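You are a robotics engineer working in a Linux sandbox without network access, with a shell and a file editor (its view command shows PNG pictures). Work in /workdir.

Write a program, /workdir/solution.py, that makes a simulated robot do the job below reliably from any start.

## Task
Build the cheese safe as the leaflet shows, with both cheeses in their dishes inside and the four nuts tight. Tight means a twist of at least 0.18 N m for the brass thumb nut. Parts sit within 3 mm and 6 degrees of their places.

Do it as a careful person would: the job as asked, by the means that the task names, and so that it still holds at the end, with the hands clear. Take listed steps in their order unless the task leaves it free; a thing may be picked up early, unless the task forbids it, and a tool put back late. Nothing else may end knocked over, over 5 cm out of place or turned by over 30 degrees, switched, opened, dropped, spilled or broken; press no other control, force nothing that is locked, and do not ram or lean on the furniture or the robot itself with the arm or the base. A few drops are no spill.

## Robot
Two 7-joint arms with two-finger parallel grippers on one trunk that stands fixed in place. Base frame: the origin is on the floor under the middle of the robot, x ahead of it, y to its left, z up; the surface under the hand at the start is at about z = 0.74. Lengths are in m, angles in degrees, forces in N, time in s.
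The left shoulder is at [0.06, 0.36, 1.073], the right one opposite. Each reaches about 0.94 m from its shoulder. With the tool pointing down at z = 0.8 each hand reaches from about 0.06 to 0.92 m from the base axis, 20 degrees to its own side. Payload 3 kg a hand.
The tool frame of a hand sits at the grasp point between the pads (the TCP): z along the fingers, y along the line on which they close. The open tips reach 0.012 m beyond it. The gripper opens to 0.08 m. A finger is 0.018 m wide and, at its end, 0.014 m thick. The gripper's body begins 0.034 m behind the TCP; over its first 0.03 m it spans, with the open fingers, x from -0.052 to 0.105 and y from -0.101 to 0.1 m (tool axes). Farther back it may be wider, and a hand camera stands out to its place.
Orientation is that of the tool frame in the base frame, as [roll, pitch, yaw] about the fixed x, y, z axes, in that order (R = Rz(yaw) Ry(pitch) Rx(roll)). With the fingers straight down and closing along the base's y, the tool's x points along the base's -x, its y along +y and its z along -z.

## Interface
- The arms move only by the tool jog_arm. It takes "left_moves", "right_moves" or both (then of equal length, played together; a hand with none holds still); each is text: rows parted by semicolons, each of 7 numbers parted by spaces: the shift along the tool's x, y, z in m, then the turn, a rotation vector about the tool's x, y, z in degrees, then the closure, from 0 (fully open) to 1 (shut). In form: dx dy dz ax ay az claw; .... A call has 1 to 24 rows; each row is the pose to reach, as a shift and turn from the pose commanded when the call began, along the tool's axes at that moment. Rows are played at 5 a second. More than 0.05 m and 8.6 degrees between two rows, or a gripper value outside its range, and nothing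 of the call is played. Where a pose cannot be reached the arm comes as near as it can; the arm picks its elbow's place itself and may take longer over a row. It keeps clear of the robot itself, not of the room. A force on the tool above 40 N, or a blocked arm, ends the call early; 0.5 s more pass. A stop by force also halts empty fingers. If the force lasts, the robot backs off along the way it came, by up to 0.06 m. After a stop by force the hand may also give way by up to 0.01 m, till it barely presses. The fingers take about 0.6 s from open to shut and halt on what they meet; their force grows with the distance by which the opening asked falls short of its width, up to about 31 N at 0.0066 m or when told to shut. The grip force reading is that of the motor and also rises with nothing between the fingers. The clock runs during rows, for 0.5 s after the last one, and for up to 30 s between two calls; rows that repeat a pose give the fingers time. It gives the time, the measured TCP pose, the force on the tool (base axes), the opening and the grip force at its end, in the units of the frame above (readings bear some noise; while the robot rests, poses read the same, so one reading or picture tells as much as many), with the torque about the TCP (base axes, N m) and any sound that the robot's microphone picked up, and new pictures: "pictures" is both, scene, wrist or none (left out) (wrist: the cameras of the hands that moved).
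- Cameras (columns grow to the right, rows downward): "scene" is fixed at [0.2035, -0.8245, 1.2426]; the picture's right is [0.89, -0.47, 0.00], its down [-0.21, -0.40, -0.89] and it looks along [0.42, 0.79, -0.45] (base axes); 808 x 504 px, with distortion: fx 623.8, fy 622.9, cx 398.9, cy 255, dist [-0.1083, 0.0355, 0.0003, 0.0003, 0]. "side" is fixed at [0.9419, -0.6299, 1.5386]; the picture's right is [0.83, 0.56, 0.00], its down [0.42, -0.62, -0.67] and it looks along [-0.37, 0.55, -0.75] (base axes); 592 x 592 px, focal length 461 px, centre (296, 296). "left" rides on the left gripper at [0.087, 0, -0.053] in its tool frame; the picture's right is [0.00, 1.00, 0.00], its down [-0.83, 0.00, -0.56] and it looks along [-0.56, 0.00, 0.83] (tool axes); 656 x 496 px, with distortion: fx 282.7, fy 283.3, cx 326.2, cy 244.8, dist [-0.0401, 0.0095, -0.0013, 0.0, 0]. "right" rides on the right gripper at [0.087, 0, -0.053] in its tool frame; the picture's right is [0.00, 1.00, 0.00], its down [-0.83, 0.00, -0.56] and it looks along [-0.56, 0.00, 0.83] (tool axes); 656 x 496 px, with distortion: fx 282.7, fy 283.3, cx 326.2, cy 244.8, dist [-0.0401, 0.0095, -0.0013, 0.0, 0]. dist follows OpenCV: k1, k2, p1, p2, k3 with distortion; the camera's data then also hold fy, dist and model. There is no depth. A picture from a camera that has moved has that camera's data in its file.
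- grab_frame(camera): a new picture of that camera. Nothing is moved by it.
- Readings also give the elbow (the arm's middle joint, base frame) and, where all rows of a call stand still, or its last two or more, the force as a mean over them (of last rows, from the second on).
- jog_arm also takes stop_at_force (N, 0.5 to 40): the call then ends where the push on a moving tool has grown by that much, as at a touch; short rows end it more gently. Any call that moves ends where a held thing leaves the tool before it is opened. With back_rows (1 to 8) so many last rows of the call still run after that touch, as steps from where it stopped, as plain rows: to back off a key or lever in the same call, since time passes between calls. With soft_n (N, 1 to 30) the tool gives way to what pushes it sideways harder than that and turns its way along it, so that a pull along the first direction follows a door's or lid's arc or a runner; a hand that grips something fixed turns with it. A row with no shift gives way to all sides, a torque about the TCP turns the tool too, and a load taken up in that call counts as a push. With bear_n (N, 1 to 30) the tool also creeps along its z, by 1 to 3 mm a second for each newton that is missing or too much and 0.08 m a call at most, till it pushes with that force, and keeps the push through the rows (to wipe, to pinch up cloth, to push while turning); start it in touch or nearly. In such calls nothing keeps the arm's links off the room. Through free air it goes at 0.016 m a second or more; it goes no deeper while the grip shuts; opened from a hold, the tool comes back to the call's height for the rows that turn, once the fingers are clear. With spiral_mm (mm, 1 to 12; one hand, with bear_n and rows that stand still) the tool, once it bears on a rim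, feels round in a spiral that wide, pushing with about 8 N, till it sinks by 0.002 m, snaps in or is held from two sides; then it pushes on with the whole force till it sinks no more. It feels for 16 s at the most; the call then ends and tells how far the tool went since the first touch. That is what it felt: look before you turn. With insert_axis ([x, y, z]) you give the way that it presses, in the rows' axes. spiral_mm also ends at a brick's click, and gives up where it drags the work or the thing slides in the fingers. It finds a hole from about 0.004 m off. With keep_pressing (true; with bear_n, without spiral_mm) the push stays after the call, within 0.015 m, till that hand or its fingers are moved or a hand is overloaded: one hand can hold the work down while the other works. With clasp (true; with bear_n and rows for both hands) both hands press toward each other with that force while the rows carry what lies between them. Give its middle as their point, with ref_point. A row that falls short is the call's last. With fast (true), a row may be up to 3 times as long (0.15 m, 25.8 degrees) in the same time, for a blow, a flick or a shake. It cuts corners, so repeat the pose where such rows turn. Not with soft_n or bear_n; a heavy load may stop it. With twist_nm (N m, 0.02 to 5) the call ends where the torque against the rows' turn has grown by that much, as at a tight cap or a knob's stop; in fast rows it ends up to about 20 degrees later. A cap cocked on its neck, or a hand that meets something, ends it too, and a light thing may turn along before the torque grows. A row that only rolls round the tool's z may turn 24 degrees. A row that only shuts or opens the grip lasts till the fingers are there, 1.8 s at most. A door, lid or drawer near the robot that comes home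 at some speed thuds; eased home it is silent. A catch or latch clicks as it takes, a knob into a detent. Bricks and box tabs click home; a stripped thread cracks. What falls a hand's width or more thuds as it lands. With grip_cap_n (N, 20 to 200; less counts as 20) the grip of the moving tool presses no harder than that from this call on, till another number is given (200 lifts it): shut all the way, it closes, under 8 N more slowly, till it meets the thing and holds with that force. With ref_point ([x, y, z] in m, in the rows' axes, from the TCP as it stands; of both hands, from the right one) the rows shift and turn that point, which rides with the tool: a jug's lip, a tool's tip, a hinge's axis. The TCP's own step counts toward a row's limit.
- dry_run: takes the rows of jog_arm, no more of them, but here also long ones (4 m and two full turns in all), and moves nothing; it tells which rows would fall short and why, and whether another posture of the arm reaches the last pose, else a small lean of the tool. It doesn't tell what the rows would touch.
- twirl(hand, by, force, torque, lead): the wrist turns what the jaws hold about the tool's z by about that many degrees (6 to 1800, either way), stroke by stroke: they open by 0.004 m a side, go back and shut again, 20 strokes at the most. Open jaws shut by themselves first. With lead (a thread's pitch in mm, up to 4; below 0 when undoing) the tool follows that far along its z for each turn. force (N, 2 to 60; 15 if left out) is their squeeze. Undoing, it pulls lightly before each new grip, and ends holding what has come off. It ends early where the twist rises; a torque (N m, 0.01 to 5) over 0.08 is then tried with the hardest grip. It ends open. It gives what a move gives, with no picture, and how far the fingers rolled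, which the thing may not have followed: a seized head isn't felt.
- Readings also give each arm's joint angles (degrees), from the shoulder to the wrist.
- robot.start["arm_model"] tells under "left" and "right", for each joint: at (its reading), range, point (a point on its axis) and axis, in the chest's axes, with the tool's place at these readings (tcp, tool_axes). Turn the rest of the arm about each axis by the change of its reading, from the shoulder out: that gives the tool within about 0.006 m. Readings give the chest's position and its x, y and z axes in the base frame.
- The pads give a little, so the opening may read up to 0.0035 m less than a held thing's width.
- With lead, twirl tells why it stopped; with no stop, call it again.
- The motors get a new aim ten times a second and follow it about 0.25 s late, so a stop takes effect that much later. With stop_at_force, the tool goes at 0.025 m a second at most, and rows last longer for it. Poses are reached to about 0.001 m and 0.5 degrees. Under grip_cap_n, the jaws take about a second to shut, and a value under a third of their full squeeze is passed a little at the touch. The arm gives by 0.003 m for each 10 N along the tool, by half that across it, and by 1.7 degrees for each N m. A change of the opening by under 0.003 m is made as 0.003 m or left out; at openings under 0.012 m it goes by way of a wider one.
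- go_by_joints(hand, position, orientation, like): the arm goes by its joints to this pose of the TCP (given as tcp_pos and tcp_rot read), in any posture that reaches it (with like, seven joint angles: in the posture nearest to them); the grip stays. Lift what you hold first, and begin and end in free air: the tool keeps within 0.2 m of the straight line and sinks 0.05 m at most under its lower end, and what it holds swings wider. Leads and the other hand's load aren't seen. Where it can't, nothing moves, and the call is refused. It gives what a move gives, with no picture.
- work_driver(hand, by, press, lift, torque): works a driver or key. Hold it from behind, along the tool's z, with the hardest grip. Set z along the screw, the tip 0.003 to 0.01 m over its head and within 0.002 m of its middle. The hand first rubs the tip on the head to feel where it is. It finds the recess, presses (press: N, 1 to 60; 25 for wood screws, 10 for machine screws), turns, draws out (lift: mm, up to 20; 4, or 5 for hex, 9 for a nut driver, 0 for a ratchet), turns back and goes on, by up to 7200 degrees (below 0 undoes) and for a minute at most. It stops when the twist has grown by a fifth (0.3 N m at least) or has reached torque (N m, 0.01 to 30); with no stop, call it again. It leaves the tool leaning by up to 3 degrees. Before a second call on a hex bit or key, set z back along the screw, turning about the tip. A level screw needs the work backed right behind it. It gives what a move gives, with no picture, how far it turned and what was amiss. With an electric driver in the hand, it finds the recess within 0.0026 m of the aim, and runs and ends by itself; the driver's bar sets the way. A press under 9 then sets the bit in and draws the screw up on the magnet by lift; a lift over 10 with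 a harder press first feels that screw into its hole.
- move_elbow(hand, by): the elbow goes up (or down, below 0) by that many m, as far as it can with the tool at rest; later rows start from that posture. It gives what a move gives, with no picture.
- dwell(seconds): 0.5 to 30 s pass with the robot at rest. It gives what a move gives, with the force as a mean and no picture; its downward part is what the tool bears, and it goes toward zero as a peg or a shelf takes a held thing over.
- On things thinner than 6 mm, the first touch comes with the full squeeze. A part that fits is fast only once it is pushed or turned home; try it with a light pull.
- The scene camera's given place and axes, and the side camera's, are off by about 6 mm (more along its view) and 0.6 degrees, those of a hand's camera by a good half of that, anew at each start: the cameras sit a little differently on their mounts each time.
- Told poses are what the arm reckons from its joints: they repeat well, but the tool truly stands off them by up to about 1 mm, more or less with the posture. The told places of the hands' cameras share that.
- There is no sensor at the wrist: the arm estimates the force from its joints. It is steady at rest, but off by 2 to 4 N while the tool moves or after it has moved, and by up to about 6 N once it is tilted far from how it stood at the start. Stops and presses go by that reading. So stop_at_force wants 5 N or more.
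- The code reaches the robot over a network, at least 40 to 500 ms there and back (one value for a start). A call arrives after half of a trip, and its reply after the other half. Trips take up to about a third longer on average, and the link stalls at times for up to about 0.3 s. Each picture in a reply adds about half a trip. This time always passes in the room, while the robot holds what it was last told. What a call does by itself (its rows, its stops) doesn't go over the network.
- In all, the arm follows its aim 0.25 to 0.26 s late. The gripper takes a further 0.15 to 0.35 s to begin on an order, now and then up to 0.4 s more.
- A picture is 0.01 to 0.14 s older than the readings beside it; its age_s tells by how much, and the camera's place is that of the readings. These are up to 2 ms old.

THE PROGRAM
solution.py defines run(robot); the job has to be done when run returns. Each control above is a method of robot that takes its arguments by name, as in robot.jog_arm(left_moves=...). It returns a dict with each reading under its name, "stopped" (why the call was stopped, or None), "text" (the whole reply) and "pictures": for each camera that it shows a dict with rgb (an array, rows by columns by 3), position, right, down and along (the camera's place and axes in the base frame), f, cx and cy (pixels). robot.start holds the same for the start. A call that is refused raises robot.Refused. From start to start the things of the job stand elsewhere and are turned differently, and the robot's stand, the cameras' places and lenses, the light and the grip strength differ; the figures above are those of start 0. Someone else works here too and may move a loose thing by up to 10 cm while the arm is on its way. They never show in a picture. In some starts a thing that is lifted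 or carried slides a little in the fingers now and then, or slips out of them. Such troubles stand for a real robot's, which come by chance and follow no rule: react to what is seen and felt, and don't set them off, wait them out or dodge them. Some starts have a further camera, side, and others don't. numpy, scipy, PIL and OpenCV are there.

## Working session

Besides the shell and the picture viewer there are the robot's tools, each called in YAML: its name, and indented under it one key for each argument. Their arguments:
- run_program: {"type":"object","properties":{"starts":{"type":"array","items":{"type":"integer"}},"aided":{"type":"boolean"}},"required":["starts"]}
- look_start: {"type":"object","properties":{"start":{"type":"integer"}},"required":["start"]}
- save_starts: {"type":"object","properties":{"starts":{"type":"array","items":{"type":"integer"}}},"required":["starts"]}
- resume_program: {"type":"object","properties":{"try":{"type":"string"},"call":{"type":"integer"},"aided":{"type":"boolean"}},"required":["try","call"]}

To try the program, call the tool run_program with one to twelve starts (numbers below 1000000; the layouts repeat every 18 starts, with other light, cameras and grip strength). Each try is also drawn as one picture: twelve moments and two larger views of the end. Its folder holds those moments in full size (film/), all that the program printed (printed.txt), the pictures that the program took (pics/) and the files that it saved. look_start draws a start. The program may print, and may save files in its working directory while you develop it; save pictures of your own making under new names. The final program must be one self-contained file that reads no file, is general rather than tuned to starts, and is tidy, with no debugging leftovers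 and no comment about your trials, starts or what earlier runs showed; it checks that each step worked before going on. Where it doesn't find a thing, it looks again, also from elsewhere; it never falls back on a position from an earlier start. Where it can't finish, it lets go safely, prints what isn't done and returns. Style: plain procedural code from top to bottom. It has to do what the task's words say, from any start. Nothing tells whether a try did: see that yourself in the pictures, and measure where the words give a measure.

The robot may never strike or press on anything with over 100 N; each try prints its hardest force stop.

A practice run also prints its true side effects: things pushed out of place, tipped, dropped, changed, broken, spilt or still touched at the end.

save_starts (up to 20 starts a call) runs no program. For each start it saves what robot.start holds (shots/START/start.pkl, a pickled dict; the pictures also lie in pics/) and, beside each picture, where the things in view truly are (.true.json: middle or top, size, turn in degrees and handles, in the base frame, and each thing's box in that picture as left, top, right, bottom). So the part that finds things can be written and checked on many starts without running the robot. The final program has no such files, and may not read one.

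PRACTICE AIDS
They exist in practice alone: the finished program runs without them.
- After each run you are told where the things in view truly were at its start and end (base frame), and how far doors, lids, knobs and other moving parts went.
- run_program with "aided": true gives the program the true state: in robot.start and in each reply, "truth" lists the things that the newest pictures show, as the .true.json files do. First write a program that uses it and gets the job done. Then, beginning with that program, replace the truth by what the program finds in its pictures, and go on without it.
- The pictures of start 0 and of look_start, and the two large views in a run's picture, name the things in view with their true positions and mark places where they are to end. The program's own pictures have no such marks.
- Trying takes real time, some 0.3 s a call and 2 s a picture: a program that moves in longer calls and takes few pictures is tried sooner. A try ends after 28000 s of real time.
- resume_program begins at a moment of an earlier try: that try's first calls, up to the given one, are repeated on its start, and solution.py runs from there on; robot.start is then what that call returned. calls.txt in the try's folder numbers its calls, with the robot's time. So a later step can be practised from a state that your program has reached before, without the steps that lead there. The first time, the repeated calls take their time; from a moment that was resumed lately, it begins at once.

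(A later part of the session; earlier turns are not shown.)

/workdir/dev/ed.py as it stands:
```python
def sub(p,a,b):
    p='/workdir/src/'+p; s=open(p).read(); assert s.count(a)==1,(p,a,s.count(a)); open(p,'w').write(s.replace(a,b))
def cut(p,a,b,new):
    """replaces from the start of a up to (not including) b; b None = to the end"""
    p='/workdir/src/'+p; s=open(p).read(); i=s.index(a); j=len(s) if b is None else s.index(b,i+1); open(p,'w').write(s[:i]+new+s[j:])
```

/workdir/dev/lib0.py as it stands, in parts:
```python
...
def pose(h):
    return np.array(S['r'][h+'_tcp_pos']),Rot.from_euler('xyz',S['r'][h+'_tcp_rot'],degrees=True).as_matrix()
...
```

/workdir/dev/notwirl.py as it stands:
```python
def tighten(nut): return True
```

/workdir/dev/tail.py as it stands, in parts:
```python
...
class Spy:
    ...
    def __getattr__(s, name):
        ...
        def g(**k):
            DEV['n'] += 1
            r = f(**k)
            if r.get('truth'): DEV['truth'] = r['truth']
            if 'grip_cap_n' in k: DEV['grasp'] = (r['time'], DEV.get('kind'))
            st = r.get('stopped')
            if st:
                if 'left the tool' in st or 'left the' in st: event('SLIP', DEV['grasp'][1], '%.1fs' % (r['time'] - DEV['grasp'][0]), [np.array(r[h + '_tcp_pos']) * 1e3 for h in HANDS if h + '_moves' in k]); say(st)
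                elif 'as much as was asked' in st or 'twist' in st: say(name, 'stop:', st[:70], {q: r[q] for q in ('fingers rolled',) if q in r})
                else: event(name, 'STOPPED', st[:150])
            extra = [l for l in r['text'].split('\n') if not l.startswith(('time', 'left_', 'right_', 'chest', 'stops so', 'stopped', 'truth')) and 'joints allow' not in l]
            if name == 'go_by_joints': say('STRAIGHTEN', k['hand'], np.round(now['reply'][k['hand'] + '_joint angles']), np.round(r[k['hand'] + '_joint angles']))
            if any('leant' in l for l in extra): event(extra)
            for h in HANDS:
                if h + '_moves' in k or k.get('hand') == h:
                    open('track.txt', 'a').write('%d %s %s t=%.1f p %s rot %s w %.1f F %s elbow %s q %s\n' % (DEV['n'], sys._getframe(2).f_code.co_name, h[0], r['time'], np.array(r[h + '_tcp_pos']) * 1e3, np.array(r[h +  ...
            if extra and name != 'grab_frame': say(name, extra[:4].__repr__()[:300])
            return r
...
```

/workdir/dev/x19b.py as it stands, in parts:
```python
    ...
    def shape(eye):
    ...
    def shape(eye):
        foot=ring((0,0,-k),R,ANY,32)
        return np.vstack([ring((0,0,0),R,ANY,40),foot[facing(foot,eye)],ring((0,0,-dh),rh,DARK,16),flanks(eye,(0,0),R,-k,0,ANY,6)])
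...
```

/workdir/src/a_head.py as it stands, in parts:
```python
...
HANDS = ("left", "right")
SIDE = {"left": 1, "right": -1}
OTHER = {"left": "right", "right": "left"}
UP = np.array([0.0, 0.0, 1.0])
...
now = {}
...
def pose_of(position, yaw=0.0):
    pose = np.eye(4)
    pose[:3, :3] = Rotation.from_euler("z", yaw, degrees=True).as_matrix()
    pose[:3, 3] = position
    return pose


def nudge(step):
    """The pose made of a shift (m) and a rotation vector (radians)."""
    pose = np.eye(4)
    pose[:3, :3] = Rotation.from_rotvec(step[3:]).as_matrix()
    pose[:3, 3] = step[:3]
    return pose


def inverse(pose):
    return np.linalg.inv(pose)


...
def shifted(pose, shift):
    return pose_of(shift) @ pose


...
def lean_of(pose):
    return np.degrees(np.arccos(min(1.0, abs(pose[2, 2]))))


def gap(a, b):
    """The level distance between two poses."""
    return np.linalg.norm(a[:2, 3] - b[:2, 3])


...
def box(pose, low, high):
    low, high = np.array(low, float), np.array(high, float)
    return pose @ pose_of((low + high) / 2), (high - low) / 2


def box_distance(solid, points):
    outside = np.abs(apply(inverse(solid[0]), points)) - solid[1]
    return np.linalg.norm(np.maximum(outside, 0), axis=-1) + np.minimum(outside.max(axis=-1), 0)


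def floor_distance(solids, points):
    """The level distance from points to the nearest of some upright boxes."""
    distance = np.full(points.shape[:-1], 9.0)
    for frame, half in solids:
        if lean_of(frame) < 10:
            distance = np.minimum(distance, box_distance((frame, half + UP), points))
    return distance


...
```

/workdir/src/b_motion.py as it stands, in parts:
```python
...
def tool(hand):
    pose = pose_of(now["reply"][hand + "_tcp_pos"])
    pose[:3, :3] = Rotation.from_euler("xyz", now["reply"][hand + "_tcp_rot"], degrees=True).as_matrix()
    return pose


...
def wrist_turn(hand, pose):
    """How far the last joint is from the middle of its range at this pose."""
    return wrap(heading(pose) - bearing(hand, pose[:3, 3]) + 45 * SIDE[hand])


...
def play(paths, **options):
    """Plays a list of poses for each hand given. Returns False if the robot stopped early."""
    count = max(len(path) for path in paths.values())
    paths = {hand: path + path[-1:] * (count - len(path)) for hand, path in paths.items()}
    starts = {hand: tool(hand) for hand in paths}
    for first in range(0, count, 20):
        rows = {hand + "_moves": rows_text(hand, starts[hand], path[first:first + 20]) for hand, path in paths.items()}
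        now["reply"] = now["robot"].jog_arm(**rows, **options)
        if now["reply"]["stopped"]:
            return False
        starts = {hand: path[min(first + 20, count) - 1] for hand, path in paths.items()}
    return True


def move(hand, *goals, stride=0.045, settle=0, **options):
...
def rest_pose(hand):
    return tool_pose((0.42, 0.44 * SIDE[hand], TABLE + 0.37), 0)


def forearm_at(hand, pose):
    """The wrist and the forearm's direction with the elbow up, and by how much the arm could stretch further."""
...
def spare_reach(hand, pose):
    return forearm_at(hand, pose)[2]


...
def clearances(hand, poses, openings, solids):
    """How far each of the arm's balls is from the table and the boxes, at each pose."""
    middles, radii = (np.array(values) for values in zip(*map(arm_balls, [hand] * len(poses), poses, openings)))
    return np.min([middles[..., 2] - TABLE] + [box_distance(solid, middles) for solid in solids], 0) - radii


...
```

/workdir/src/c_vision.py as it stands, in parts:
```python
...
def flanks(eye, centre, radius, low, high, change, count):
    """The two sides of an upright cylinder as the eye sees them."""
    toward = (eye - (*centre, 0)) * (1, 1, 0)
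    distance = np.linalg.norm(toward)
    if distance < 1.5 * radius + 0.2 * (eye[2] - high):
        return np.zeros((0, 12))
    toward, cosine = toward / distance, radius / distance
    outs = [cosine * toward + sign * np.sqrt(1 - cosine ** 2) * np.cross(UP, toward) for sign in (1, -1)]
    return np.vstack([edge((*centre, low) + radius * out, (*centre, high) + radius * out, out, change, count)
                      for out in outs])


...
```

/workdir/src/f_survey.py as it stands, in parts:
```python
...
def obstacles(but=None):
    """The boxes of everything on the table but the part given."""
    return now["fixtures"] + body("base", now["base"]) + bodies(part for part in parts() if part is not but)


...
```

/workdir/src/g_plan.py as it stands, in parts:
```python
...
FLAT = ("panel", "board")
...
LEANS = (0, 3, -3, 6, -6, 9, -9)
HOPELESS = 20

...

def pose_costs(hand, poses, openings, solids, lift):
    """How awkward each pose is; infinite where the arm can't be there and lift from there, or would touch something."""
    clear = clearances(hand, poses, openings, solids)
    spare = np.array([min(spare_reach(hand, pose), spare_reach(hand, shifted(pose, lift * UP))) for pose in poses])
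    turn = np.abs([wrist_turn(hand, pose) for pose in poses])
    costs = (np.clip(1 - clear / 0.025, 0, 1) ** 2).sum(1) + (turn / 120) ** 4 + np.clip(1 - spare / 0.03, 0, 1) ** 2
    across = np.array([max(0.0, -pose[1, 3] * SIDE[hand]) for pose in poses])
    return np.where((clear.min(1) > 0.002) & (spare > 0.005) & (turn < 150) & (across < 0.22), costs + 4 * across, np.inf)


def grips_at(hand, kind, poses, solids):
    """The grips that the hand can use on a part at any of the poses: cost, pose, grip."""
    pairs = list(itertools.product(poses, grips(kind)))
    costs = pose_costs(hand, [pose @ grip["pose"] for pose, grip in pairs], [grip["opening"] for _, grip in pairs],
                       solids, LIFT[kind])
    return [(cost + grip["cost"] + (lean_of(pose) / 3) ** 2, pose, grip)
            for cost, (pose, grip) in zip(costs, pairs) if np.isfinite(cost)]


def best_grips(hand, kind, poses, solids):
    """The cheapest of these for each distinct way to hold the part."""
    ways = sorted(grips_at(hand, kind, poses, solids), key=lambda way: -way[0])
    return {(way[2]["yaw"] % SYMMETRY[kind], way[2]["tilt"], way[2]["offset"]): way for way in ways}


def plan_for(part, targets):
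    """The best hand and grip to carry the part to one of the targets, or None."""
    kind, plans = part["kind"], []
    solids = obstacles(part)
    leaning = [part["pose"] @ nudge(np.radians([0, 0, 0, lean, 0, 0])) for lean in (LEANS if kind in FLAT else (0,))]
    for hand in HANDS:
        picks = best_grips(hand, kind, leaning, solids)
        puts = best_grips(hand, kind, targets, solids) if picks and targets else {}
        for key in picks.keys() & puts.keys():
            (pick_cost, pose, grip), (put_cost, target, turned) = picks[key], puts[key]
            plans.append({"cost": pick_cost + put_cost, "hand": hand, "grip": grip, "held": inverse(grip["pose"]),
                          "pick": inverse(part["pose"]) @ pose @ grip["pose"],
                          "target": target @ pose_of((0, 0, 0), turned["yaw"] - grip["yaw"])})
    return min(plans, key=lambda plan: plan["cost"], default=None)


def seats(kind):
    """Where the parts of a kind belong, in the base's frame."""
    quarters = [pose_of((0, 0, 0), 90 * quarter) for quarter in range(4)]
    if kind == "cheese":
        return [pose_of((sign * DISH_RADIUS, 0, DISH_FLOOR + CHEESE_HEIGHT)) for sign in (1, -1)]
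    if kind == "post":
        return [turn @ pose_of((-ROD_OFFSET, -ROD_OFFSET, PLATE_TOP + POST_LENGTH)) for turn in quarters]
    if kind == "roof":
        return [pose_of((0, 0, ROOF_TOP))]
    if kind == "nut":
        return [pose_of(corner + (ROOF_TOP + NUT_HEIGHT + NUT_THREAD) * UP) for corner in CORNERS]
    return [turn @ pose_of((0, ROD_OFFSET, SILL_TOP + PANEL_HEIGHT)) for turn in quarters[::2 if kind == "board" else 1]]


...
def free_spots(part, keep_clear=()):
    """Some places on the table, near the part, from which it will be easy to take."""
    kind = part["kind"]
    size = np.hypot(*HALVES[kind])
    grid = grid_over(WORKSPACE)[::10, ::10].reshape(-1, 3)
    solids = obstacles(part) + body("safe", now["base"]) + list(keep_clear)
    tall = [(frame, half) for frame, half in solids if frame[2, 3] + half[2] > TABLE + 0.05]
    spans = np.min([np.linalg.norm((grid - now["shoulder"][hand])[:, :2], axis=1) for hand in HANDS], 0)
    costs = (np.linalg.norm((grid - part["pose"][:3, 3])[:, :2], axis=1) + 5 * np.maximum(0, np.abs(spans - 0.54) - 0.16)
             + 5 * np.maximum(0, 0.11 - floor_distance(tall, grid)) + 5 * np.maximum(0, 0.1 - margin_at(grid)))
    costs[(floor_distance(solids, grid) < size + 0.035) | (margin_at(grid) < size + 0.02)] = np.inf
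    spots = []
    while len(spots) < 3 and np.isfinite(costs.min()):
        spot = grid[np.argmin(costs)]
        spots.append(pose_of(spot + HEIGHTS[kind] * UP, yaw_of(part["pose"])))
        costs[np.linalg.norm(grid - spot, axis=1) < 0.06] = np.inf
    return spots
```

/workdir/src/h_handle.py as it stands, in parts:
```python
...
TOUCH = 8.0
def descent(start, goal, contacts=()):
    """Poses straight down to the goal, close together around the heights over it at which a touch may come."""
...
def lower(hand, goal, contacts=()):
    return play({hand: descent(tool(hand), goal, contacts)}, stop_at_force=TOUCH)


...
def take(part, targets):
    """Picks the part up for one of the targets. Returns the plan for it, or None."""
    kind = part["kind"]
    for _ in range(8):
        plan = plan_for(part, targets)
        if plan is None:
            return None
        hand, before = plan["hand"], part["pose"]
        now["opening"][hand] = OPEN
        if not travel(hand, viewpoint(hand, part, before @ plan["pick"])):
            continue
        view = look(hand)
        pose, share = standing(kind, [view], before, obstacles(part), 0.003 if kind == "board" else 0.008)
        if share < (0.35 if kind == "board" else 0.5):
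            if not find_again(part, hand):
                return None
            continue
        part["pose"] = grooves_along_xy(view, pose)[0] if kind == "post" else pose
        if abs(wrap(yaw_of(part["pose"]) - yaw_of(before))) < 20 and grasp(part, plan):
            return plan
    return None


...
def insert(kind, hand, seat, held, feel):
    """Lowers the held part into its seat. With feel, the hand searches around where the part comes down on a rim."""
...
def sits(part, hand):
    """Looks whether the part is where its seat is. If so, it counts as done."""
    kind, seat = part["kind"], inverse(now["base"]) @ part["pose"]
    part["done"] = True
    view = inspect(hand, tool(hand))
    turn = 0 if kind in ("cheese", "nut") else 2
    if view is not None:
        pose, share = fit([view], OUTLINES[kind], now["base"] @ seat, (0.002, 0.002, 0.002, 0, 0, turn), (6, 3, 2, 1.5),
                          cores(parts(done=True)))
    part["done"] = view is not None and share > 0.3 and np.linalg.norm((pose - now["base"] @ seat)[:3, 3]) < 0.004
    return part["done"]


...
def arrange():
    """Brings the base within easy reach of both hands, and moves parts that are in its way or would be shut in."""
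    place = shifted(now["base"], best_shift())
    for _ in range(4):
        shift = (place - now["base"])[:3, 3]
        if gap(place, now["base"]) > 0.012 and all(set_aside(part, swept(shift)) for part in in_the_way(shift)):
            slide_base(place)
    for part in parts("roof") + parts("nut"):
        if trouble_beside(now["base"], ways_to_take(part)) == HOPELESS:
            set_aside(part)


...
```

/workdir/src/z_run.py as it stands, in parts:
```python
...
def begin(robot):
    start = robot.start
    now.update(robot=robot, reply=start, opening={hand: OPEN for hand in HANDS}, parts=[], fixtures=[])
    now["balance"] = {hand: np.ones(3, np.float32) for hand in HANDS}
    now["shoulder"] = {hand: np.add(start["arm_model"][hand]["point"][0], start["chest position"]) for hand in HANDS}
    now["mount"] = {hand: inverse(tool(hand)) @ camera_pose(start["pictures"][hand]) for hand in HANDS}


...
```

```bash
cd /workdir && grep -h "out of reach" runs/01[5-8]*/log.txt | cut -c1-220 | head -20; grep -h "jog_arm \[" runs/01[5-8]*/log.txt | grep -v "out of reach" | sed 's/^\[[0-9]*\] //' | cut -c1-100 | sort | uniq -c | sort -rn | head
```

```text
[5] jog_arm ['right hand out of reach, approached as far as the arm can: row 7 (row 7: the arm is stretched; short by 0.012 m and 6.0 degrees)']
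[13] move_elbow ['right hand out of reach, approached as far as the arm can: row 1']
[288] jog_arm ['left hand out of reach, approached as far as the arm can: row 17 (row 17: the arm would meet the other arm; short by 0.029 m and 6.0 degrees)']
[290] jog_arm ['left hand out of reach, approached as far as the arm can: row 1 (row 1: the arm would meet the other arm; short by 0.044 m and 3.0 degrees)']
     27 jog_arm ["right joints allow a turn about the tool's z of: [210.0, -150.0]"]
     21 jog_arm ["left joints allow a turn about the tool's z of: [210.0, -210.0]"]
     17 jog_arm ["right joints allow a turn about the tool's z of: [180.0, -270.0]"]
     17 jog_arm ["left joints allow a turn about the tool's z of: [180.0, -190.0]"]
     15 jog_arm ["right joints allow a turn about the tool's z of: [180.0, -190.0]"]
     15 jog_arm ["left joints allow a turn about the tool's z of: [190.0, -160.0]"]
     14 jog_arm ["right joints allow a turn about the tool's z of: [210.0, -200.0]"]
     14 jog_arm ["right joints allow a turn about the tool's z of: [180.0, -170.0]"]
     14 jog_arm ["left joints allow a turn about the tool's z of: [120.0, -240.0]"]
     13 jog_arm ["right joints allow a turn about the tool's z of: [160.0, -190.0]"]
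```

```bash
cd /workdir && python3 - <<'E'
import sys; sys.path.insert(0,'dev')
from ed import *
sub('b_motion.py','Returns False if the robot stopped early."""','Returns False if the robot stopped early or fell short."""')
sub('b_motion.py','''        if now["reply"]["stopped"]:
            return False
        starts = {hand: path[min(first + 20, count) - 1] for hand, path in paths.items()}
''','''        starts = {hand: path[min(first + 20, count) - 1] for hand, path in paths.items()}
        if now["reply"]["stopped"] or any(distance(tool(hand), pose) > 0.015 for hand, pose in starts.items()):
            return False
''')
sub('a_head.py','''def gap(a, b):''','''def distance(a, b):
    return np.linalg.norm(a[:3, 3] - b[:3, 3])


def gap(a, b):''')
sub('a_head.py','''    distance = np.full(points.shape[:-1], 9.0)
    for frame, half in solids:
        if lean_of(frame) < 10:
            distance = np.minimum(distance, box_distance((frame, half + UP), points))
    return distance''','''    least = np.full(points.shape[:-1], 9.0)
    for frame, half in solids:
        if lean_of(frame) < 10:
            least = np.minimum(least, box_distance((frame, half + UP), points))
    return least''')
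sub('c_vision.py','''    distance = np.linalg.norm(toward)
    if distance < 1.5 * radius + 0.2 * (eye[2] - high):
        return np.zeros((0, 12))
    toward, cosine = toward / distance, radius / distance''','''    away = np.linalg.norm(toward)
    if away < 1.5 * radius + 0.2 * (eye[2] - high):
        return np.zeros((0, 12))
    toward, cosine = toward / away, radius / away''')
sub('h_handle.py','''    return play({hand: descent(tool(hand), goal, contacts)}, stop_at_force=TOUCH)''','''    return gap(tool(hand), goal) < 0.01 and play({hand: descent(tool(hand), goal, contacts)}, stop_at_force=TOUCH)''')
sub('h_handle.py','''np.linalg.norm((pose - now["base"] @ seat)[:3, 3]) < 0.004''','''distance(pose, now["base"] @ seat) < 0.004''')
cut('g_plan.py','def pose_costs','def grips_at','''def pose_costs(hand, poses, openings, solids, lift):
    """How awkward each pose is; infinite where the arm can't be there and lift from there, or would touch something."""
    other_arm = box(pose_of(rest_pose(OTHER[hand])[:3, 3]), (-0.4, -0.125, -0.15), (0.08, 0.125, 0.4))
    clear = clearances(hand, poses, openings, solids + [other_arm])
    spare = np.array([min(spare_reach(hand, pose), spare_reach(hand, shifted(pose, lift * UP))) for pose in poses])
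    turn = np.abs([wrist_turn(hand, pose) for pose in poses])
    across = np.array([max(0.0, -pose[1, 3] * SIDE[hand]) for pose in poses])
    straight = np.array([forearm_at(hand, pose)[1] @ pose[:3, 2] for pose in poses])
    costs = ((np.clip(1 - clear / 0.025, 0, 1) ** 2).sum(1) + (turn / 120) ** 4 + np.clip(1 - spare / 0.03, 0, 1) ** 2
             + 4 * across + 20 * np.maximum(0, straight - 0.92))
    return np.where((clear.min(1) > 0.002) & (spare > 0.005) & (turn < 150) & (across < 0.25), costs, np.inf)


''')
cut('g_plan.py','def plan_for','def seats','''def plan_for(part, targets, hands=HANDS):
    """The best hand and grip to carry the part to one of the targets, or None."""
    kind, plans = part["kind"], []
    solids = obstacles(part)
    leaning = [part["pose"] @ nudge(np.radians([0, 0, 0, lean, 0, 0])) for lean in (LEANS if kind in FLAT else (0,))]
    for hand in hands:
        picks = best_grips(hand, kind, leaning, solids)
        puts = best_grips(hand, kind, targets, solids) if picks and targets else {}
        for key in picks.keys() & puts.keys():
            (pick_cost, pose, grip), (put_cost, target, turned) = picks[key], puts[key]
            plans.append({"cost": pick_cost + put_cost, "hand": hand, "grip": grip, "held": inverse(grip["pose"]),
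                          "pick": inverse(part["pose"]) @ pose @ grip["pose"],
                          "target": target @ pose_of((0, 0, 0), turned["yaw"] - grip["yaw"])})
    return min(plans, key=lambda plan: plan["cost"], default=None)


''')
E
sed -i 's/if trouble_beside(now\[.base.\],ways_to_take(p))==HOPELESS: relay(p,(),.later.)/t=trouble_beside(now["base"],ways_to_take(p)); out.append("t%.1f"%t)\n        if t>AWKWARD: relay(p,(),"later")/' dev/x4.py; sed -i 's/^HOPELESS = 20/AWKWARD, HOPELESS = 2.2, 20/' src/g_plan.py; sed -i 's/ways_to_take(part)) == HOPELESS:/ways_to_take(part)) > AWKWARD:/' src/h_handle.py; cat dev/x4.py | sed -n 9,13p; (python3 dev/x4.py 0 1 2 3 4 5 6 7 8 > /tmp/a.txt &  python3 dev/x4.py 9 10 11 12 13 14 15 16 17 > /tmp/b.txt; wait); cat /tmp/a.txt /tmp/b.txt
```

```text
    now['base']=shifted(now['base'],shift)
    for p in parts('roof')+parts('nut'):
        t=trouble_beside(now["base"],ways_to_take(p)); out.append("t%.1f"%t)
        if t>AWKWARD: relay(p,(),"later")
    for kind in ('cheese','post','board','panel','roof','nut'):
0 shift -0.14 0.00 -> 0.51 0.02 t0.3 t2.4 [later nut 5 0.06] t1.7 t3.2 [later nut 6 0.13] t3.9 [later nut 8 0.16] ch:r/1 ch:r/1 po:l/2 po:l/3 po:l/2 po:l/3 bo:l21oL3/8 pa:l/1 pa:l/2 pa:l/1 ro:r/0 nu:r/4 nu:r/2 nu:l/2 nu:l/2 7.9
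1 shift -0.10 -0.04 -> 0.59 0.02 [way nut 4 0.35] t0.8 t3.1 [later nut 6 0.22] t1.7 t1.7 t1.7 ch:l/1 ch:l12/3 po:r/3 po:r/2 po:r/2 po:r/3 bo:r/2 pa:r/1 pa:r/2 pa:r/1 ro:l/1 nu:r/3 nu:l/2 nu:l/2 nu:l/2 7.2
2 shift 0.00 0.00 -> 0.61 0.04 t0.3 t2.4 [later nut 5 0.10] t1.7 t1.7 t1.7 ch:r/2 ch:r/2 po:l/3 po:l/3 po:l/3 po:l/2 bo:l/1 pa:l/1 pa:l/2 pa:l/1 ro:r/1 nu:l/3 nu:r/2 nu:r/3 nu:r/3 7.3
3 shift -0.18 0.00 -> 0.51 -0.07 [way cheese 1 0.18] t0.3 t2.0 t1.7 t1.7 t5.2 [later nut 9 0.16] ch:r/1 ch:r/2 po:l/3 po:l/2 po:l/4 po:l/3 bo:lL3/3 pa:l/2 pa:l/2 pa:l/1 ro:r/0 nu:r/2 nu:r/2 nu:r/2 nu:l/2 7.5
4 shift -0.12 -0.08 -> 0.62 -0.01 [way nut 4 0.18] t2.7 [later roof --] t3.2 [later nut 5 0.07] t2.1 t3.6 [later nut 6 0.13] t1.7 ch:r/2 ch:r/1 po:l/2 po:l/3 po:l/3 po:l/2 bo:l/2 pa:l/1 pa:l/2 pa:l/1 ro:r21/5 nu:l/3 nu:r/3 nu:r/2 nu:r/3 8.5
5 shift -0.14 -0.02 -> 0.55 0.02 [way nut 4 0.11] t0.4 t2.9 [later nut 6 0.12] t2.4 [later nut 5 0.00] t2.4 [later nut 5 0.16] t2.4 [later nut 4 0.06] ch:l/1 ch:r/1 po:l/3 po:l/3 po:l/3 po:l/3 bo:l/2 pa:l/1 pa:l/1 pa:l/1 ro:r/1 nu:r/4 nu:l/3 nu:l/3 nu:r/3 10.0
6 shift -0.20 -0.14 -> 0.52 0.08 [way cheese 1 0.20] [way nut 5 0.38] t0.3 t1.7 t1.7 t1.7 t2.3 [later nut 5 0.00] ch:r/2 ch:r/1 po:l/2 po:l/2 po:l/2 po:l/2 bo:l/2 pa:l/2 pa:l/2 pa:l/1 ro:r/1 nu:r/2 nu:r/2 nu:l/2 nu:l/3 9.3
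7 shift -0.06 0.00 -> 0.50 0.10 t0.3 t2.8 [later nut 6 0.09] t2.4 [later nut 5 0.07] t2.4 [later nut 4 0.04] t2.7 [later nut 5 0.23] ch:l/2 ch:r/1 po:l/3 po:l/3 po:l/3 po:l/2 bo:l/1 pa:l/2 pa:l/1 pa:l/1 ro:r/1 nu:r/3 nu:r/4 nu:l/3 nu:l/2 8.9
8 shift 0.00 0.00 -> 0.41 0.04 t0.3 t2.9 [later nut 5 0.12] t1.8 t1.7 t1.7 ch:r/3 ch:r/1 po:l/3 po:l/3 po:l/3 po:l/3 bo:l/1 pa:l/1 pa:l/2 pa:l/1 ro:r/0 nu:l/3 nu:l/2 nu:r/2 nu:r/2 7.9
9 shift -0.08 -0.04 -> 0.56 0.07 [way cheese 2 0.10] t0.3 t3.1 [later nut 5 0.08] t2.6 [later nut 5 0.02] t2.6 [later nut 5 0.06] t2.0 ch:r/2 ch:r/1 po:l/3 po:l/3 po:l/3 po:l/3 bo:l/1 pa:l/1 pa:l/2 pa:l/1 ro:r/1 nu:l/3 nu:r/4 nu:l/2 nu:l/2 9.1
10 shift -0.12 0.04 -> 0.56 0.02 [way cheese 2 0.14] t0.3 t1.7 t1.7 t2.7 [later nut 5 0.35] t4.0 [later nut 8 0.40] ch:l/2 ch:r/2 po:l/2 po:l/3 po:l/3 po:l/2 bo:l-21L6/10 pa:l/1 pa:l/2 pa:l/1 ro:r/0 nu:r/2 nu:r/2 nu:r/3 nu:r/3 7.8
11 shift 0.00 0.00 -> 0.49 0.02 t0.3 t2.4 [later nut 5 0.02] t1.7 t1.7 t1.7 ch:r/2 ch:l-12/3 po:l/3 po:l/3 po:l/3 po:l/2 bo:l/1 pa:l/1 pa:l/2 pa:l/1 ro:r/0 nu:l/3 nu:r/2 nu:l/2 nu:r/2 8.0
12 shift -0.06 -0.02 -> 0.53 0.08 t0.3 t2.4 [later nut 5 0.06] t2.5 [later nut 5 0.10] t1.7 t2.5 [later nut 5 0.13] ch:r/1 ch:r/2 po:l/2 po:l/3 po:l/2 po:l/2 bo:l/1 pa:l/1 pa:l/2 pa:l/1 ro:r/1 nu:l/3 nu:l/3 nu:r/2 nu:l/2 9.2
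13 shift -0.08 0.00 -> 0.53 -0.04 [way cheese 2 0.09] t0.3 t2.5 [later nut 4 0.24] t2.4 [later nut 5 0.07] t2.4 [later nut 5 0.05] t1.7 ch:l/2 ch:r/2 po:l/3 po:l/3 po:l/3 po:l/3 bo:l/2 pa:l/2 pa:l/2 pa:l/1 ro:r/0 nu:r/2 nu:r/3 nu:l/2 nu:r/2 9.0
14 shift -0.10 0.02 -> 0.58 -0.02 [way nut 4 0.21] t0.3 t2.4 [later nut 5 0.06] t2.4 [later nut 5 0.02] t2.4 [later nut 5 0.10] t1.7 ch:r/2 ch:l/2 po:l/3 po:l/3 po:l/3 po:l/2 bo:l/2 pa:l/2 pa:l/2 pa:l/1 ro:r/1 nu:r/3 nu:r/3 nu:r/3 nu:l/2 9.4
15 shift 0.00 0.00 -> 0.49 -0.01 t0.3 t1.7 t2.0 t1.7 t4.0 [later nut --] ch:r/2 ch:l/1 po:l/2 po:l/3 po:l/2 po:l/3 bo:l/1 pa:l/2 pa:l/2 pa:l/1 ro:r/0 nu:r/2 nu:r/2 nu:r/2 nu:l28/6 7.2
16 shift 0.00 0.00 -> 0.44 -0.09 t0.3 t2.5 [later nut 4 0.16] t4.0 [later nut 3 0.14] t1.7 t2.4 [later nut 5 0.15] ch:r/3 ch:r-12/3 po:r/3 po:l/3 po:l/3 po:l/4 bo:l/2 pa:l/2 pa:l/2 pa:l/1 ro:r/0 nu:r/2 nu:r/2 nu:r/2 nu:r/2 9.1
17 shift -0.10 0.04 -> 0.57 -0.04 [way cheese 2 0.17] t0.3 t2.5 [later nut 5 0.06] t2.4 [later nut 5 0.06] t2.1 t3.6 [later nut 7 0.39] ch:l/2 ch:r/1 po:l/2 po:l/3 po:l/3 po:l/3 bo:l/2 pa:l/2 pa:l/2 pa:l/1 ro:r/0 nu:r/3 nu:r/3 nu:r/3 nu:l/2 8.9
```

```bash
cd /workdir && python3 - <<'E'
import sys; sys.path.insert(0,'dev')
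from ed import *
sub('g_plan.py','AWKWARD, HOPELESS = 2.2, 20','AWKWARD, HOPELESS = 3, 20')
sub('g_plan.py','5 * np.maximum(0, 0.11 - floor_distance(tall, grid))','5 * np.maximum(0, 0.13 - floor_distance(tall, grid))')
sub('g_plan.py','while len(spots) < 3 and','while len(spots) < 5 and')
sub('b_motion.py','''        if now["reply"]["stopped"] or any(distance(tool(hand), pose) > 0.015 for hand, pose in starts.items()):
            return False
''','''        stopped = now["reply"]["stopped"] or ""
        short = not stopped and any(distance(tool(hand), pose) > 0.015 for hand, pose in starts.items())
        if short or "blocked" in stopped:
            now["hindered"].update(paths)
        if short or stopped:
            return False
''')
sub('z_run.py','parts=[], fixtures=[])','parts=[], fixtures=[], hindered=set())')
sub('h_handle.py','''    kind = part["kind"]
    for _ in range(8):
        plan = plan_for(part, targets)
''','''    kind, now["hindered"] = part["kind"], set()
    for _ in range(8):
        plan = plan_for(part, targets, [hand for hand in HANDS if hand not in now["hindered"]])
''')
E
sed -i "s/and 'joints allow' not in l\]/and 'joints allow a turn' not in l[:40]]/" dev/tail.py; dev/build.sh dev dev/notwirl.py
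```

```text
1672 solution.py
```

run_program:
  starts: [112,113,114,115,117,120,121,122]
  aided: true

```text
start 112: the program ran to its end; ended at 663 s after 347 calls; force stops 0; side effects: none; picture: runs/020_start112/film.png
truly, at the start (base frame, m): cheese safe base middle [0.743, 0.067, 0.813], turned -4.0 degrees; corner post middle [0.537, 0.359, 0.802], turned -76.0 degrees; corner post middle [0.551, 0.303, 0.802], turned -76.0 degrees; corner post middle [0.565, 0.246, 0.802], turned 14.0 degrees; corner post middle [0.579, 0.19, 0.802], turned 104.0 degrees; gauze panel middle [0.686, 0.313, 0.798], turned -92.0 degrees; gauze panel middle [0.734, 0.311, 0.798], turned -92.0 degrees; gauze panel middle [0.782, 0.31, 0.798], turned -92.0 degrees; back board middle [0.83, 0.308, 0.798], turned -92.0 degrees; small cured cheese middle [0.624, -0.17, 0.759], turned -178.0 degrees; small cured cheese middle [0.524, -0.373, 0.759], turned 129.0 degrees; cheese safe roof middle [0.894, -0.409, 0.758], turned 91.0 degrees; brass thumb nut middle [0.466, -0.103, 0.748], turned -179.0 degrees; brass thumb nut middle [0.706, -0.158, 0.748], turned 22.0 degrees; brass thumb nut middle [0.816, -0.222, 0.748], turned 15.0 degrees; brass thumb nut middle [0.581, 0.039, 0.748], turned -139.0 degrees
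truly, at the end (base frame, m): cheese safe base middle [0.625, -0.011, 0.813], turned -3.0 degrees; corner post middle [0.704, -0.097, 0.812], turned 87.0 degrees; corner post middle [0.547, 0.075, 0.812], turned -93.0 degrees; corner post middle [0.54, -0.089, 0.812], turned -2.0 degrees; corner post middle [0.711, 0.068, 0.812], turned 177.0 degrees; gauze panel middle [0.622, -0.093, 0.814], turned -3.0 degrees; gauze panel middle [0.707, -0.015, 0.814], turned -92.0 degrees; gauze panel middle [0.543, -0.007, 0.814], turned -93.0 degrees; back board middle [0.629, 0.072, 0.814], turned -3.0 degrees; small cured cheese middle [0.592, -0.009, 0.783], turned 104.0 degrees; small cured cheese middle [0.658, -0.013, 0.783], turned 156.0 degrees; cheese safe roof middle [0.627, -0.012, 0.88], turned 177.0 degrees; brass thumb nut middle [0.711, 0.067, 0.886], turned 149.0 degrees; brass thumb nut middle [0.703, -0.097, 0.886], turned -11.0 degrees; brass thumb nut middle [0.547, 0.075, 0.886], turned 43.0 degrees; brass thumb nut middle [0.54, -0.089, 0.886], turned -70.0 degrees
The cheese safe is built.
[257] find_again roof [ 893.9 -407.7  750. ]
[261]   -> True [ 910.8 -358.9  750. ] []
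[270]   in_hand roof err [-3.1  0.5  0.5] slid [ 0.1 -0.5  0.6] tilt 0 fitted 0.2
[272]   insert roof False [ 0.3  0.6 24.6] [ 3.3  0.7 -0.1]
[276]   in_hand roof err [-4.9 -0.1  1.4] slid [ 4.   0.1 -1. ] tilt 0 fitted 0.3
[279] jog_arm STOPPED stopped in row 2 (right hand): it sank and bears again, or is held from two sides; the commanded pose is now the measured one
END t=663 calls 347 views 70 cpu 48

start 113: the program ran to its end; ended at 519 s after 239 calls; force stops 0; side effects: none; picture: runs/020_start113/film.png
truly, at the start (base frame, m): cheese safe base middle [0.693, 0.042, 0.813], turned -13.0 degrees; corner post middle [0.411, 0.375, 0.802], turned -87.0 degrees; corner post middle [0.413, 0.317, 0.802], turned -87.0 degrees; corner post middle [0.416, 0.259, 0.802], turned 3.0 degrees; corner post middle [0.419, 0.201, 0.802], turned 93.0 degrees; gauze panel middle [0.651, 0.31, 0.798], turned -101.0 degrees; gauze panel middle [0.698, 0.3, 0.798], turned -101.0 degrees; gauze panel middle [0.745, 0.291, 0.798], turned -101.0 degrees; back board middle [0.793, 0.281, 0.798], turned -101.0 degrees; small cured cheese middle [0.397, -0.084, 0.759], turned -46.0 degrees; small cured cheese middle [0.61, -0.171, 0.759], turned 95.0 degrees; cheese safe roof middle [0.719, -0.374, 0.758], turned 145.0 degrees; brass thumb nut middle [0.522, -0.1, 0.748], turned 34.0 degrees; brass thumb nut middle [0.341, -0.369, 0.748], turned -80.0 degrees; brass thumb nut middle [0.731, -0.113, 0.748], turned -61.0 degrees; brass thumb nut middle [0.53, 0.186, 0.748], turned -129.0 degrees
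truly, at the end (base frame, m): cheese safe base middle [0.554, 0.064, 0.813], turned -13.0 degrees; corner post middle [0.616, -0.034, 0.812], turned 77.0 degrees; corner post middle [0.494, 0.163, 0.812], turned -103.0 degrees; corner post middle [0.456, 0.003, 0.812], turned -13.0 degrees; corner post middle [0.653, 0.125, 0.812], turned 166.0 degrees; gauze panel middle [0.537, -0.015, 0.814], turned -13.0 degrees; gauze panel middle [0.635, 0.045, 0.814], turned -103.0 degrees; gauze panel middle [0.475, 0.082, 0.814], turned -103.0 degrees; back board middle [0.574, 0.144, 0.814], turned -13.0 degrees; small cured cheese middle [0.586, 0.057, 0.783], turned -43.0 degrees; small cured cheese middle [0.522, 0.073, 0.783], turned -158.0 degrees; cheese safe roof middle [0.719, -0.374, 0.758], turned 145.0 degrees; brass thumb nut middle [0.522, -0.1, 0.748], turned 34.0 degrees; brass thumb nut middle [0.341, -0.369, 0.748], turned -80.0 degrees; brass thumb nut middle [0.731, -0.113, 0.748], turned -61.0 degrees; brass thumb nut middle [0.54, 0.35, 0.748], turned -100.0 degrees
Not done: gauze panels, roof, thumb nuts
[226] not sits panel
[226] find_again panel [536.7 -15.7 860.8]
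[237]   -> False [536.7 -15.7 860.8] []
[237] fit_part panel FAILED
END t=519 calls 239 views 54 cpu 42

start 114: the program ran to its end; ended at 678 s after 320 calls; force stops 0; side effects: none; picture: runs/020_start114/film.png
truly, at the start (base frame, m): cheese safe base middle [0.723, 0.225, 0.813], turned -89.0 degrees; corner post middle [0.619, 0.593, 0.802], turned -95.0 degrees; corner post middle [0.614, 0.535, 0.802], turned -95.0 degrees; corner post middle [0.609, 0.477, 0.802], turned -5.0 degrees; corner post middle [0.604, 0.419, 0.802], turned 85.0 degrees; gauze panel middle [0.709, 0.492, 0.798], turned -101.0 degrees; gauze panel middle [0.756, 0.483, 0.798], turned -101.0 degrees; gauze panel middle [0.803, 0.473, 0.798], turned -101.0 degrees; back board middle [0.85, 0.464, 0.798], turned -101.0 degrees; small cured cheese middle [0.492, -0.275, 0.759], turned 16.0 degrees; small cured cheese middle [0.576, 0.067, 0.759], turned -141.0 degrees; cheese safe roof middle [0.76, -0.203, 0.758], turned -85.0 degrees; brass thumb nut middle [0.655, -0.39, 0.748], turned -24.0 degrees; brass thumb nut middle [0.615, -0.217, 0.748], turned -55.0 degrees; brass thumb nut middle [0.78, 0.089, 0.748], turned 140.0 degrees; brass thumb nut middle [0.752, 0.036, 0.748], turned -96.0 degrees
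truly, at the end (base frame, m): cheese safe base middle [0.525, 0.088, 0.813], turned -89.0 degrees; corner post middle [0.605, 0.172, 0.812], turned -178.0 degrees; corner post middle [0.44, 0.168, 0.812], turned -89.0 degrees; corner post middle [0.445, 0.003, 0.812], turned 1.0 degrees; corner post middle [0.609, 0.008, 0.812], turned 91.0 degrees; gauze panel middle [0.528, 0.005, 0.814], turned 2.0 degrees; gauze panel middle [0.522, 0.17, 0.814], turned 2.0 degrees; gauze panel middle [0.607, 0.09, 0.814], turned -89.0 degrees; back board middle [0.442, 0.085, 0.814], turned -89.0 degrees; small cured cheese middle [0.526, 0.12, 0.783], turned 47.0 degrees; small cured cheese middle [0.526, 0.055, 0.783], turned -155.0 degrees; cheese safe roof middle [0.525, 0.088, 0.88], turned -88.0 degrees; brass thumb nut middle [0.445, 0.004, 0.886], turned 23.0 degrees; brass thumb nut middle [0.609, 0.008, 0.886], turned -22.0 degrees; brass thumb nut middle [0.605, 0.172, 0.886], turned 95.0 degrees; brass thumb nut middle [0.441, 0.168, 0.886], turned -124.0 degrees
The cheese safe is built.

END t=678 calls 320 views 65 cpu 47

start 115: the program ran to its end; ended at 545 s after 300 calls; force stops 2, the hardest at 40 N; side effects: none; picture: runs/020_start115/film.png
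truly, at the start (base frame, m): cheese safe base middle [0.564, 0.104, 0.813], turned 172.0 degrees; corner post middle [0.432, 0.473, 0.802], turned -75.0 degrees; corner post middle [0.447, 0.417, 0.802], turned -75.0 degrees; corner post middle [0.462, 0.361, 0.802], turned 15.0 degrees; corner post middle [0.476, 0.305, 0.802], turned 105.0 degrees; gauze panel middle [0.598, 0.355, 0.798], turned -88.0 degrees; gauze panel middle [0.645, 0.357, 0.798], turned -88.0 degrees; gauze panel middle [0.693, 0.359, 0.798], turned -88.0 degrees; back board middle [0.741, 0.361, 0.798], turned -88.0 degrees; small cured cheese middle [0.624, -0.383, 0.759], turned -29.0 degrees; small cured cheese middle [0.37, -0.183, 0.759], turned -86.0 degrees; cheese safe roof middle [0.67, -0.197, 0.758], turned -81.0 degrees; brass thumb nut middle [0.451, -0.365, 0.748], turned -176.0 degrees; brass thumb nut middle [0.407, -0.265, 0.748], turned -87.0 degrees; brass thumb nut middle [0.475, -0.072, 0.748], turned 129.0 degrees; brass thumb nut middle [0.864, 0.289, 0.748], turned -99.0 degrees
truly, at the end (base frame, m): cheese safe base middle [0.506, 0.104, 0.813], turned 172.0 degrees; corner post middle [0.598, 0.175, 0.812], turned 173.0 degrees; corner post middle [0.436, 0.196, 0.812], turned -97.0 degrees; corner post middle [0.414, 0.034, 0.812], turned -7.0 degrees; corner post middle [0.577, 0.012, 0.812], turned 82.0 degrees; gauze panel middle [0.495, 0.023, 0.814], turned -8.0 degrees; gauze panel middle [0.588, 0.093, 0.814], turned -97.0 degrees; gauze panel middle [0.425, 0.115, 0.814], turned -98.0 degrees; back board middle [0.517, 0.185, 0.814], turned -7.0 degrees; small cured cheese middle [0.539, 0.099, 0.783], turned -7.0 degrees; small cured cheese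 middle [0.472, 0.107, 0.783], turned 12.0 degrees; cheese safe roof middle [0.506, 0.104, 0.88], turned -8.0 degrees; brass thumb nut middle [0.576, 0.011, 0.886], turned -138.0 degrees; brass thumb nut middle [0.414, 0.034, 0.886], turned -66.0 degrees; brass thumb nut middle [0.436, 0.196, 0.886], turned 92.0 degrees; brass thumb nut middle [0.598, 0.174, 0.886], turned -152.0 degrees
The cheese safe is built.
[1] jog_arm STOPPED stopped in row 2 (left hand): the force on the tool passed its limit at 40 N (the readings are from after the stop); the commanded pose is now the mea
[4] jog_arm STOPPED stopped in row 3 (left hand): the force on the tool passed its limit at 40 N (the readings are from after the stop); the commanded pose is now the mea
[264] find_again nut [475.6 -72.2 756. ]
[268]   -> True [ 508.5 -113.1  756. ] []
END t=545 calls 300 views 66 cpu 45

start 117: the program ran to its end; ended at 620 s after 325 calls; force stops 0; side effects: none; picture: runs/020_start117/film.png
truly, at the start (base frame, m): cheese safe base middle [0.637, 0.106, 0.813], turned -75.0 degrees; corner post middle [0.425, 0.414, 0.802], turned -85.0 degrees; corner post middle [0.429, 0.357, 0.802], turned -85.0 degrees; corner post middle [0.434, 0.299, 0.802], turned 5.0 degrees; corner post middle [0.439, 0.241, 0.802], turned 95.0 degrees; gauze panel middle [0.636, 0.346, 0.798], turned -87.0 degrees; gauze panel middle [0.684, 0.348, 0.798], turned -87.0 degrees; gauze panel middle [0.732, 0.351, 0.798], turned -87.0 degrees; back board middle [0.78, 0.353, 0.798], turned -87.0 degrees; small cured cheese middle [0.443, 0.128, 0.759], turned -105.0 degrees; small cured cheese middle [0.689, -0.321, 0.759], turned 135.0 degrees; cheese safe roof middle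 [0.723, -0.147, 0.758], turned -91.0 degrees; brass thumb nut middle [0.423, -0.282, 0.748], turned -151.0 degrees; brass thumb nut middle [0.415, -0.017, 0.748], turned 33.0 degrees; brass thumb nut middle [0.797, 0.065, 0.748], turned -175.0 degrees; brass thumb nut middle [0.844, 0.358, 0.748], turned -55.0 degrees
truly, at the end (base frame, m): cheese safe base middle [0.558, 0.068, 0.813], turned -75.0 degrees; corner post middle [0.616, 0.168, 0.812], turned -165.0 degrees; corner post middle [0.458, 0.125, 0.812], turned -75.0 degrees; corner post middle [0.5, -0.033, 0.812], turned 15.0 degrees; corner post middle [0.659, 0.01, 0.812], turned 105.0 degrees; gauze panel middle [0.58, -0.011, 0.814], turned -165.0 degrees; gauze panel middle [0.537, 0.147, 0.814], turned 15.0 degrees; gauze panel middle [0.479, 0.046, 0.814], turned -75.0 degrees; back board middle [0.637, 0.089, 0.814], turned -75.0 degrees; small cured cheese middle [0.551, 0.099, 0.783], turned -76.0 degrees; small cured cheese middle [0.568, 0.036, 0.783], turned -166.0 degrees; cheese safe roof middle [0.559, 0.066, 0.88], turned -75.0 degrees; brass thumb nut middle [0.5, -0.033, 0.886], turned -104.0 degrees; brass thumb nut middle [0.617, 0.168, 0.886], turned 118.0 degrees; brass thumb nut middle [0.458, 0.126, 0.886], turned 140.0 degrees; brass thumb nut middle [0.659, 0.009, 0.886], turned -132.0 degrees
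The cheese safe is built.
[243] find_again roof [ 722.7 -146.4  750. ]
[247]   -> True [ 722.3 -146.7  750. ] []
END t=620 calls 325 views 68 cpu 48

start 120: the program ran to its end; ended at 448 s after 227 calls; force stops 0; side effects: none; picture: runs/020_start120/film.png
truly, at the start (base frame, m): cheese safe base middle [0.587, 0.098, 0.813], turned -5.0 degrees; corner post middle [0.57, 0.434, 0.802], turned -87.0 degrees; corner post middle [0.573, 0.376, 0.802], turned -87.0 degrees; corner post middle [0.575, 0.318, 0.802], turned 3.0 degrees; corner post middle [0.578, 0.26, 0.802], turned 93.0 degrees; gauze panel middle [0.695, 0.345, 0.798], turned -73.0 degrees; gauze panel middle [0.74, 0.359, 0.798], turned -73.0 degrees; gauze panel middle [0.786, 0.373, 0.798], turned -73.0 degrees; back board middle [0.832, 0.387, 0.798], turned -73.0 degrees; small cured cheese middle [0.554, -0.173, 0.759], turned 90.0 degrees; small cured cheese middle [0.572, -0.34, 0.759], turned 51.0 degrees; cheese safe roof middle [0.765, -0.17, 0.758], turned -92.0 degrees; brass thumb nut middle [0.459, -0.113, 0.748], turned 123.0 degrees; brass thumb nut middle [0.455, -0.183, 0.748], turned 73.0 degrees; brass thumb nut middle [0.838, 0.132, 0.748], turned -66.0 degrees; brass thumb nut middle [0.58, -0.109, 0.748], turned -178.0 degrees
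truly, at the end (base frame, m): cheese safe base middle [0.53, 0.08, 0.813], turned -4.0 degrees; corner post middle [0.618, 0.156, 0.812], turned 176.0 degrees; corner post middle [0.455, 0.168, 0.812], turned -93.0 degrees; corner post middle [0.443, 0.005, 0.812], turned -5.0 degrees; corner post middle [0.606, -0.008, 0.812], turned 86.0 degrees; gauze panel middle [0.673, 0.287, 0.761], turned -70.0 degrees; gauze panel middle [0.612, 0.074, 0.814], turned -94.0 degrees; gauze panel middle [0.449, 0.086, 0.814], turned -94.0 degrees; back board middle [0.537, 0.162, 0.814], turned -4.0 degrees; small cured cheese middle [0.498, 0.082, 0.783], turned -154.0 degrees; small cured cheese middle [0.563, 0.078, 0.783], turned 76.0 degrees; cheese safe roof middle [0.765, -0.17, 0.758], turned -92.0 degrees; brass thumb nut middle [0.459, -0.113, 0.748], turned 123.0 degrees; brass thumb nut middle [0.455, -0.183, 0.748], turned 73.0 degrees; brass thumb nut middle [0.838, 0.132, 0.748], turned -66.0 degrees; brass thumb nut middle [0.58, -0.109, 0.748], turned -178.0 degrees
Not done: gauze panels, roof, thumb nuts
[99] SLIP post 1.6s [array([575.4, 317.7, 878. ])]
[101] grasp failed post
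[162]   in_hand board err [ 1.9 -0.7  0.2] slid [-3.3  0.8  0.6] tilt 0 fitted 0.9
[211] SLIP panel 2.7s [array([694.3, 344.2, 947.2])]
[213] grasp failed panel
[215] find_again panel [694.5 344.4 845. ]
[225]   -> False [694.5 344.4 845. ] [(' panel', [0.673, 0.287, 0.761], 112)]
[225] fit_part panel FAILED
END t=448 calls 227 views 53 cpu 42

start 121: the program ran to its end; ended at 608 s after 318 calls; force stops 0; side effects: none; picture: runs/020_start121/film.png
truly, at the start (base frame, m): cheese safe base middle [0.614, -0.045, 0.813], turned -82.0 degrees; corner post middle [0.466, 0.309, 0.802], turned -67.0 degrees; corner post middle [0.489, 0.256, 0.802], turned -67.0 degrees; corner post middle [0.512, 0.203, 0.802], turned 23.0 degrees; corner post middle [0.534, 0.149, 0.802], turned 113.0 degrees; gauze panel middle [0.657, 0.273, 0.798], turned -93.0 degrees; gauze panel middle [0.705, 0.271, 0.798], turned -93.0 degrees; gauze panel middle [0.753, 0.268, 0.798], turned -93.0 degrees; back board middle [0.801, 0.266, 0.798], turned -93.0 degrees; small cured cheese middle [0.425, -0.067, 0.759], turned 44.0 degrees; small cured cheese middle [0.436, -0.255, 0.759], turned -109.0 degrees; cheese safe roof middle [0.621, -0.283, 0.758], turned -87.0 degrees; brass thumb nut middle [0.46, -0.425, 0.748], turned 92.0 degrees; brass thumb nut middle [0.387, -0.35, 0.748], turned -33.0 degrees; brass thumb nut middle [0.799, -0.158, 0.748], turned 16.0 degrees; brass thumb nut middle [0.783, 0.015, 0.748], turned -98.0 degrees
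truly, at the end (base frame, m): cheese safe base middle [0.537, -0.046, 0.813], turned -83.0 degrees; corner post middle [0.63, -0.116, 0.812], turned 97.0 degrees; corner post middle [0.467, -0.138, 0.812], turned 7.0 degrees; corner post middle [0.445, 0.025, 0.812], turned -83.0 degrees; corner post middle [0.608, 0.047, 0.812], turned -172.0 degrees; gauze panel middle [0.549, -0.127, 0.814], turned -172.0 degrees; gauze panel middle [0.527, 0.035, 0.814], turned 8.0 degrees; gauze panel middle [0.456, -0.057, 0.814], turned -82.0 degrees; back board middle [0.619, -0.035, 0.814], turned -82.0 degrees; small cured cheese middle [0.533, -0.012, 0.783], turned 51.0 degrees; small cured cheese middle [0.543, -0.079, 0.783], turned -72.0 degrees; cheese safe roof middle [0.537, -0.046, 0.88], turned -82.0 degrees; brass thumb nut middle [0.467, -0.138, 0.886], turned 165.0 degrees; brass thumb nut middle [0.629, -0.117, 0.886], turned 23.0 degrees; brass thumb nut middle [0.446, 0.025, 0.886], turned 74.0 degrees; brass thumb nut middle [0.608, 0.046, 0.886], turned -137.0 degrees
The cheese safe is built.
[260]   insert nut False [0.2 0.2 7.1] [ 0.8 -0.3  0.4]
END t=608 calls 318 views 65 cpu 46

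start 122: the program ran to its end; ended at 368 s after 165 calls; force stops 0; side effects: none; picture: runs/020_start122/film.png
truly, at the start (base frame, m): cheese safe base middle [0.682, -0.042, 0.813], turned -6.0 degrees; corner post middle [0.433, 0.31, 0.802], turned -78.0 degrees; corner post middle [0.445, 0.254, 0.802], turned -78.0 degrees; corner post middle [0.457, 0.197, 0.802], turned 12.0 degrees; corner post middle [0.47, 0.14, 0.802], turned 102.0 degrees; gauze panel middle [0.603, 0.304, 0.798], turned -101.0 degrees; gauze panel middle [0.65, 0.295, 0.798], turned -101.0 degrees; gauze panel middle [0.697, 0.286, 0.798], turned -101.0 degrees; back board middle [0.744, 0.276, 0.798], turned -101.0 degrees; small cured cheese middle [0.302, -0.236, 0.759], turned 129.0 degrees; small cured cheese middle [0.403, -0.1, 0.759], turned -15.0 degrees; cheese safe roof middle [0.683, -0.272, 0.758], turned -89.0 degrees; brass thumb nut middle [0.526, -0.533, 0.748], turned -129.0 degrees; brass thumb nut middle [0.445, -0.252, 0.748], turned 9.0 degrees; brass thumb nut middle [0.821, 0.252, 0.748], turned -120.0 degrees; brass thumb nut middle [0.518, -0.005, 0.748], turned 12.0 degrees
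truly, at the end (base frame, m): cheese safe base middle [0.606, -0.005, 0.813], turned -6.0 degrees; corner post middle [0.433, 0.311, 0.802], turned -78.0 degrees; corner post middle [0.448, 0.275, 0.764], turned -75.0 degrees; corner post middle [0.516, -0.079, 0.812], turned -6.0 degrees; corner post middle [0.696, 0.068, 0.812], turned 175.0 degrees; gauze panel middle [0.603, 0.304, 0.798], turned -101.0 degrees; gauze panel middle [0.65, 0.295, 0.798], turned -101.0 degrees; gauze panel middle [0.697, 0.286, 0.798], turned -101.0 degrees; back board middle [0.744, 0.276, 0.798], turned -101.0 degrees; small cured cheese middle [0.638, -0.008, 0.783], turned 48.0 degrees; small cured cheese middle [0.575, -0.001, 0.783], turned -21.0 degrees; cheese safe roof middle [0.683, -0.272, 0.758], turned -89.0 degrees; brass thumb nut middle [0.526, -0.533, 0.748], turned -129.0 degrees; brass thumb nut middle [0.445, -0.252, 0.748], turned 9.0 degrees; brass thumb nut middle [0.821, 0.252, 0.748], turned -120.0 degrees; brass thumb nut middle [0.52, -0.269, 0.748], turned 46.0 degrees
Not done: corner posts, back board, gauze panels, roof, thumb nuts
[36] SLIP nut 5.4s [array([ 428.1, -147.5, 1019.4])]
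[39] find_again nut [ 428.  -147.5 1020.5]
[45]   -> True [ 457.6 -100.6  756. ] []
[97]   in_hand cheese err [-2.2  0.5 -1.2] slid [ 1.8 -0.5  1.9] tilt 1 fitted 0.2
[149] SLIP post 2.9s [array([445.1, 254.8, 976.5])]
[151] grasp failed post
[153] find_again post [444.7 254.2 852. ]
[163]   -> False [444.7 254.2 852. ] [('r post', [0.448, 0.275, 0.764], 90)]
[163] fit_part post FAILED
END t=367 calls 165 views 40 cpu 39
```

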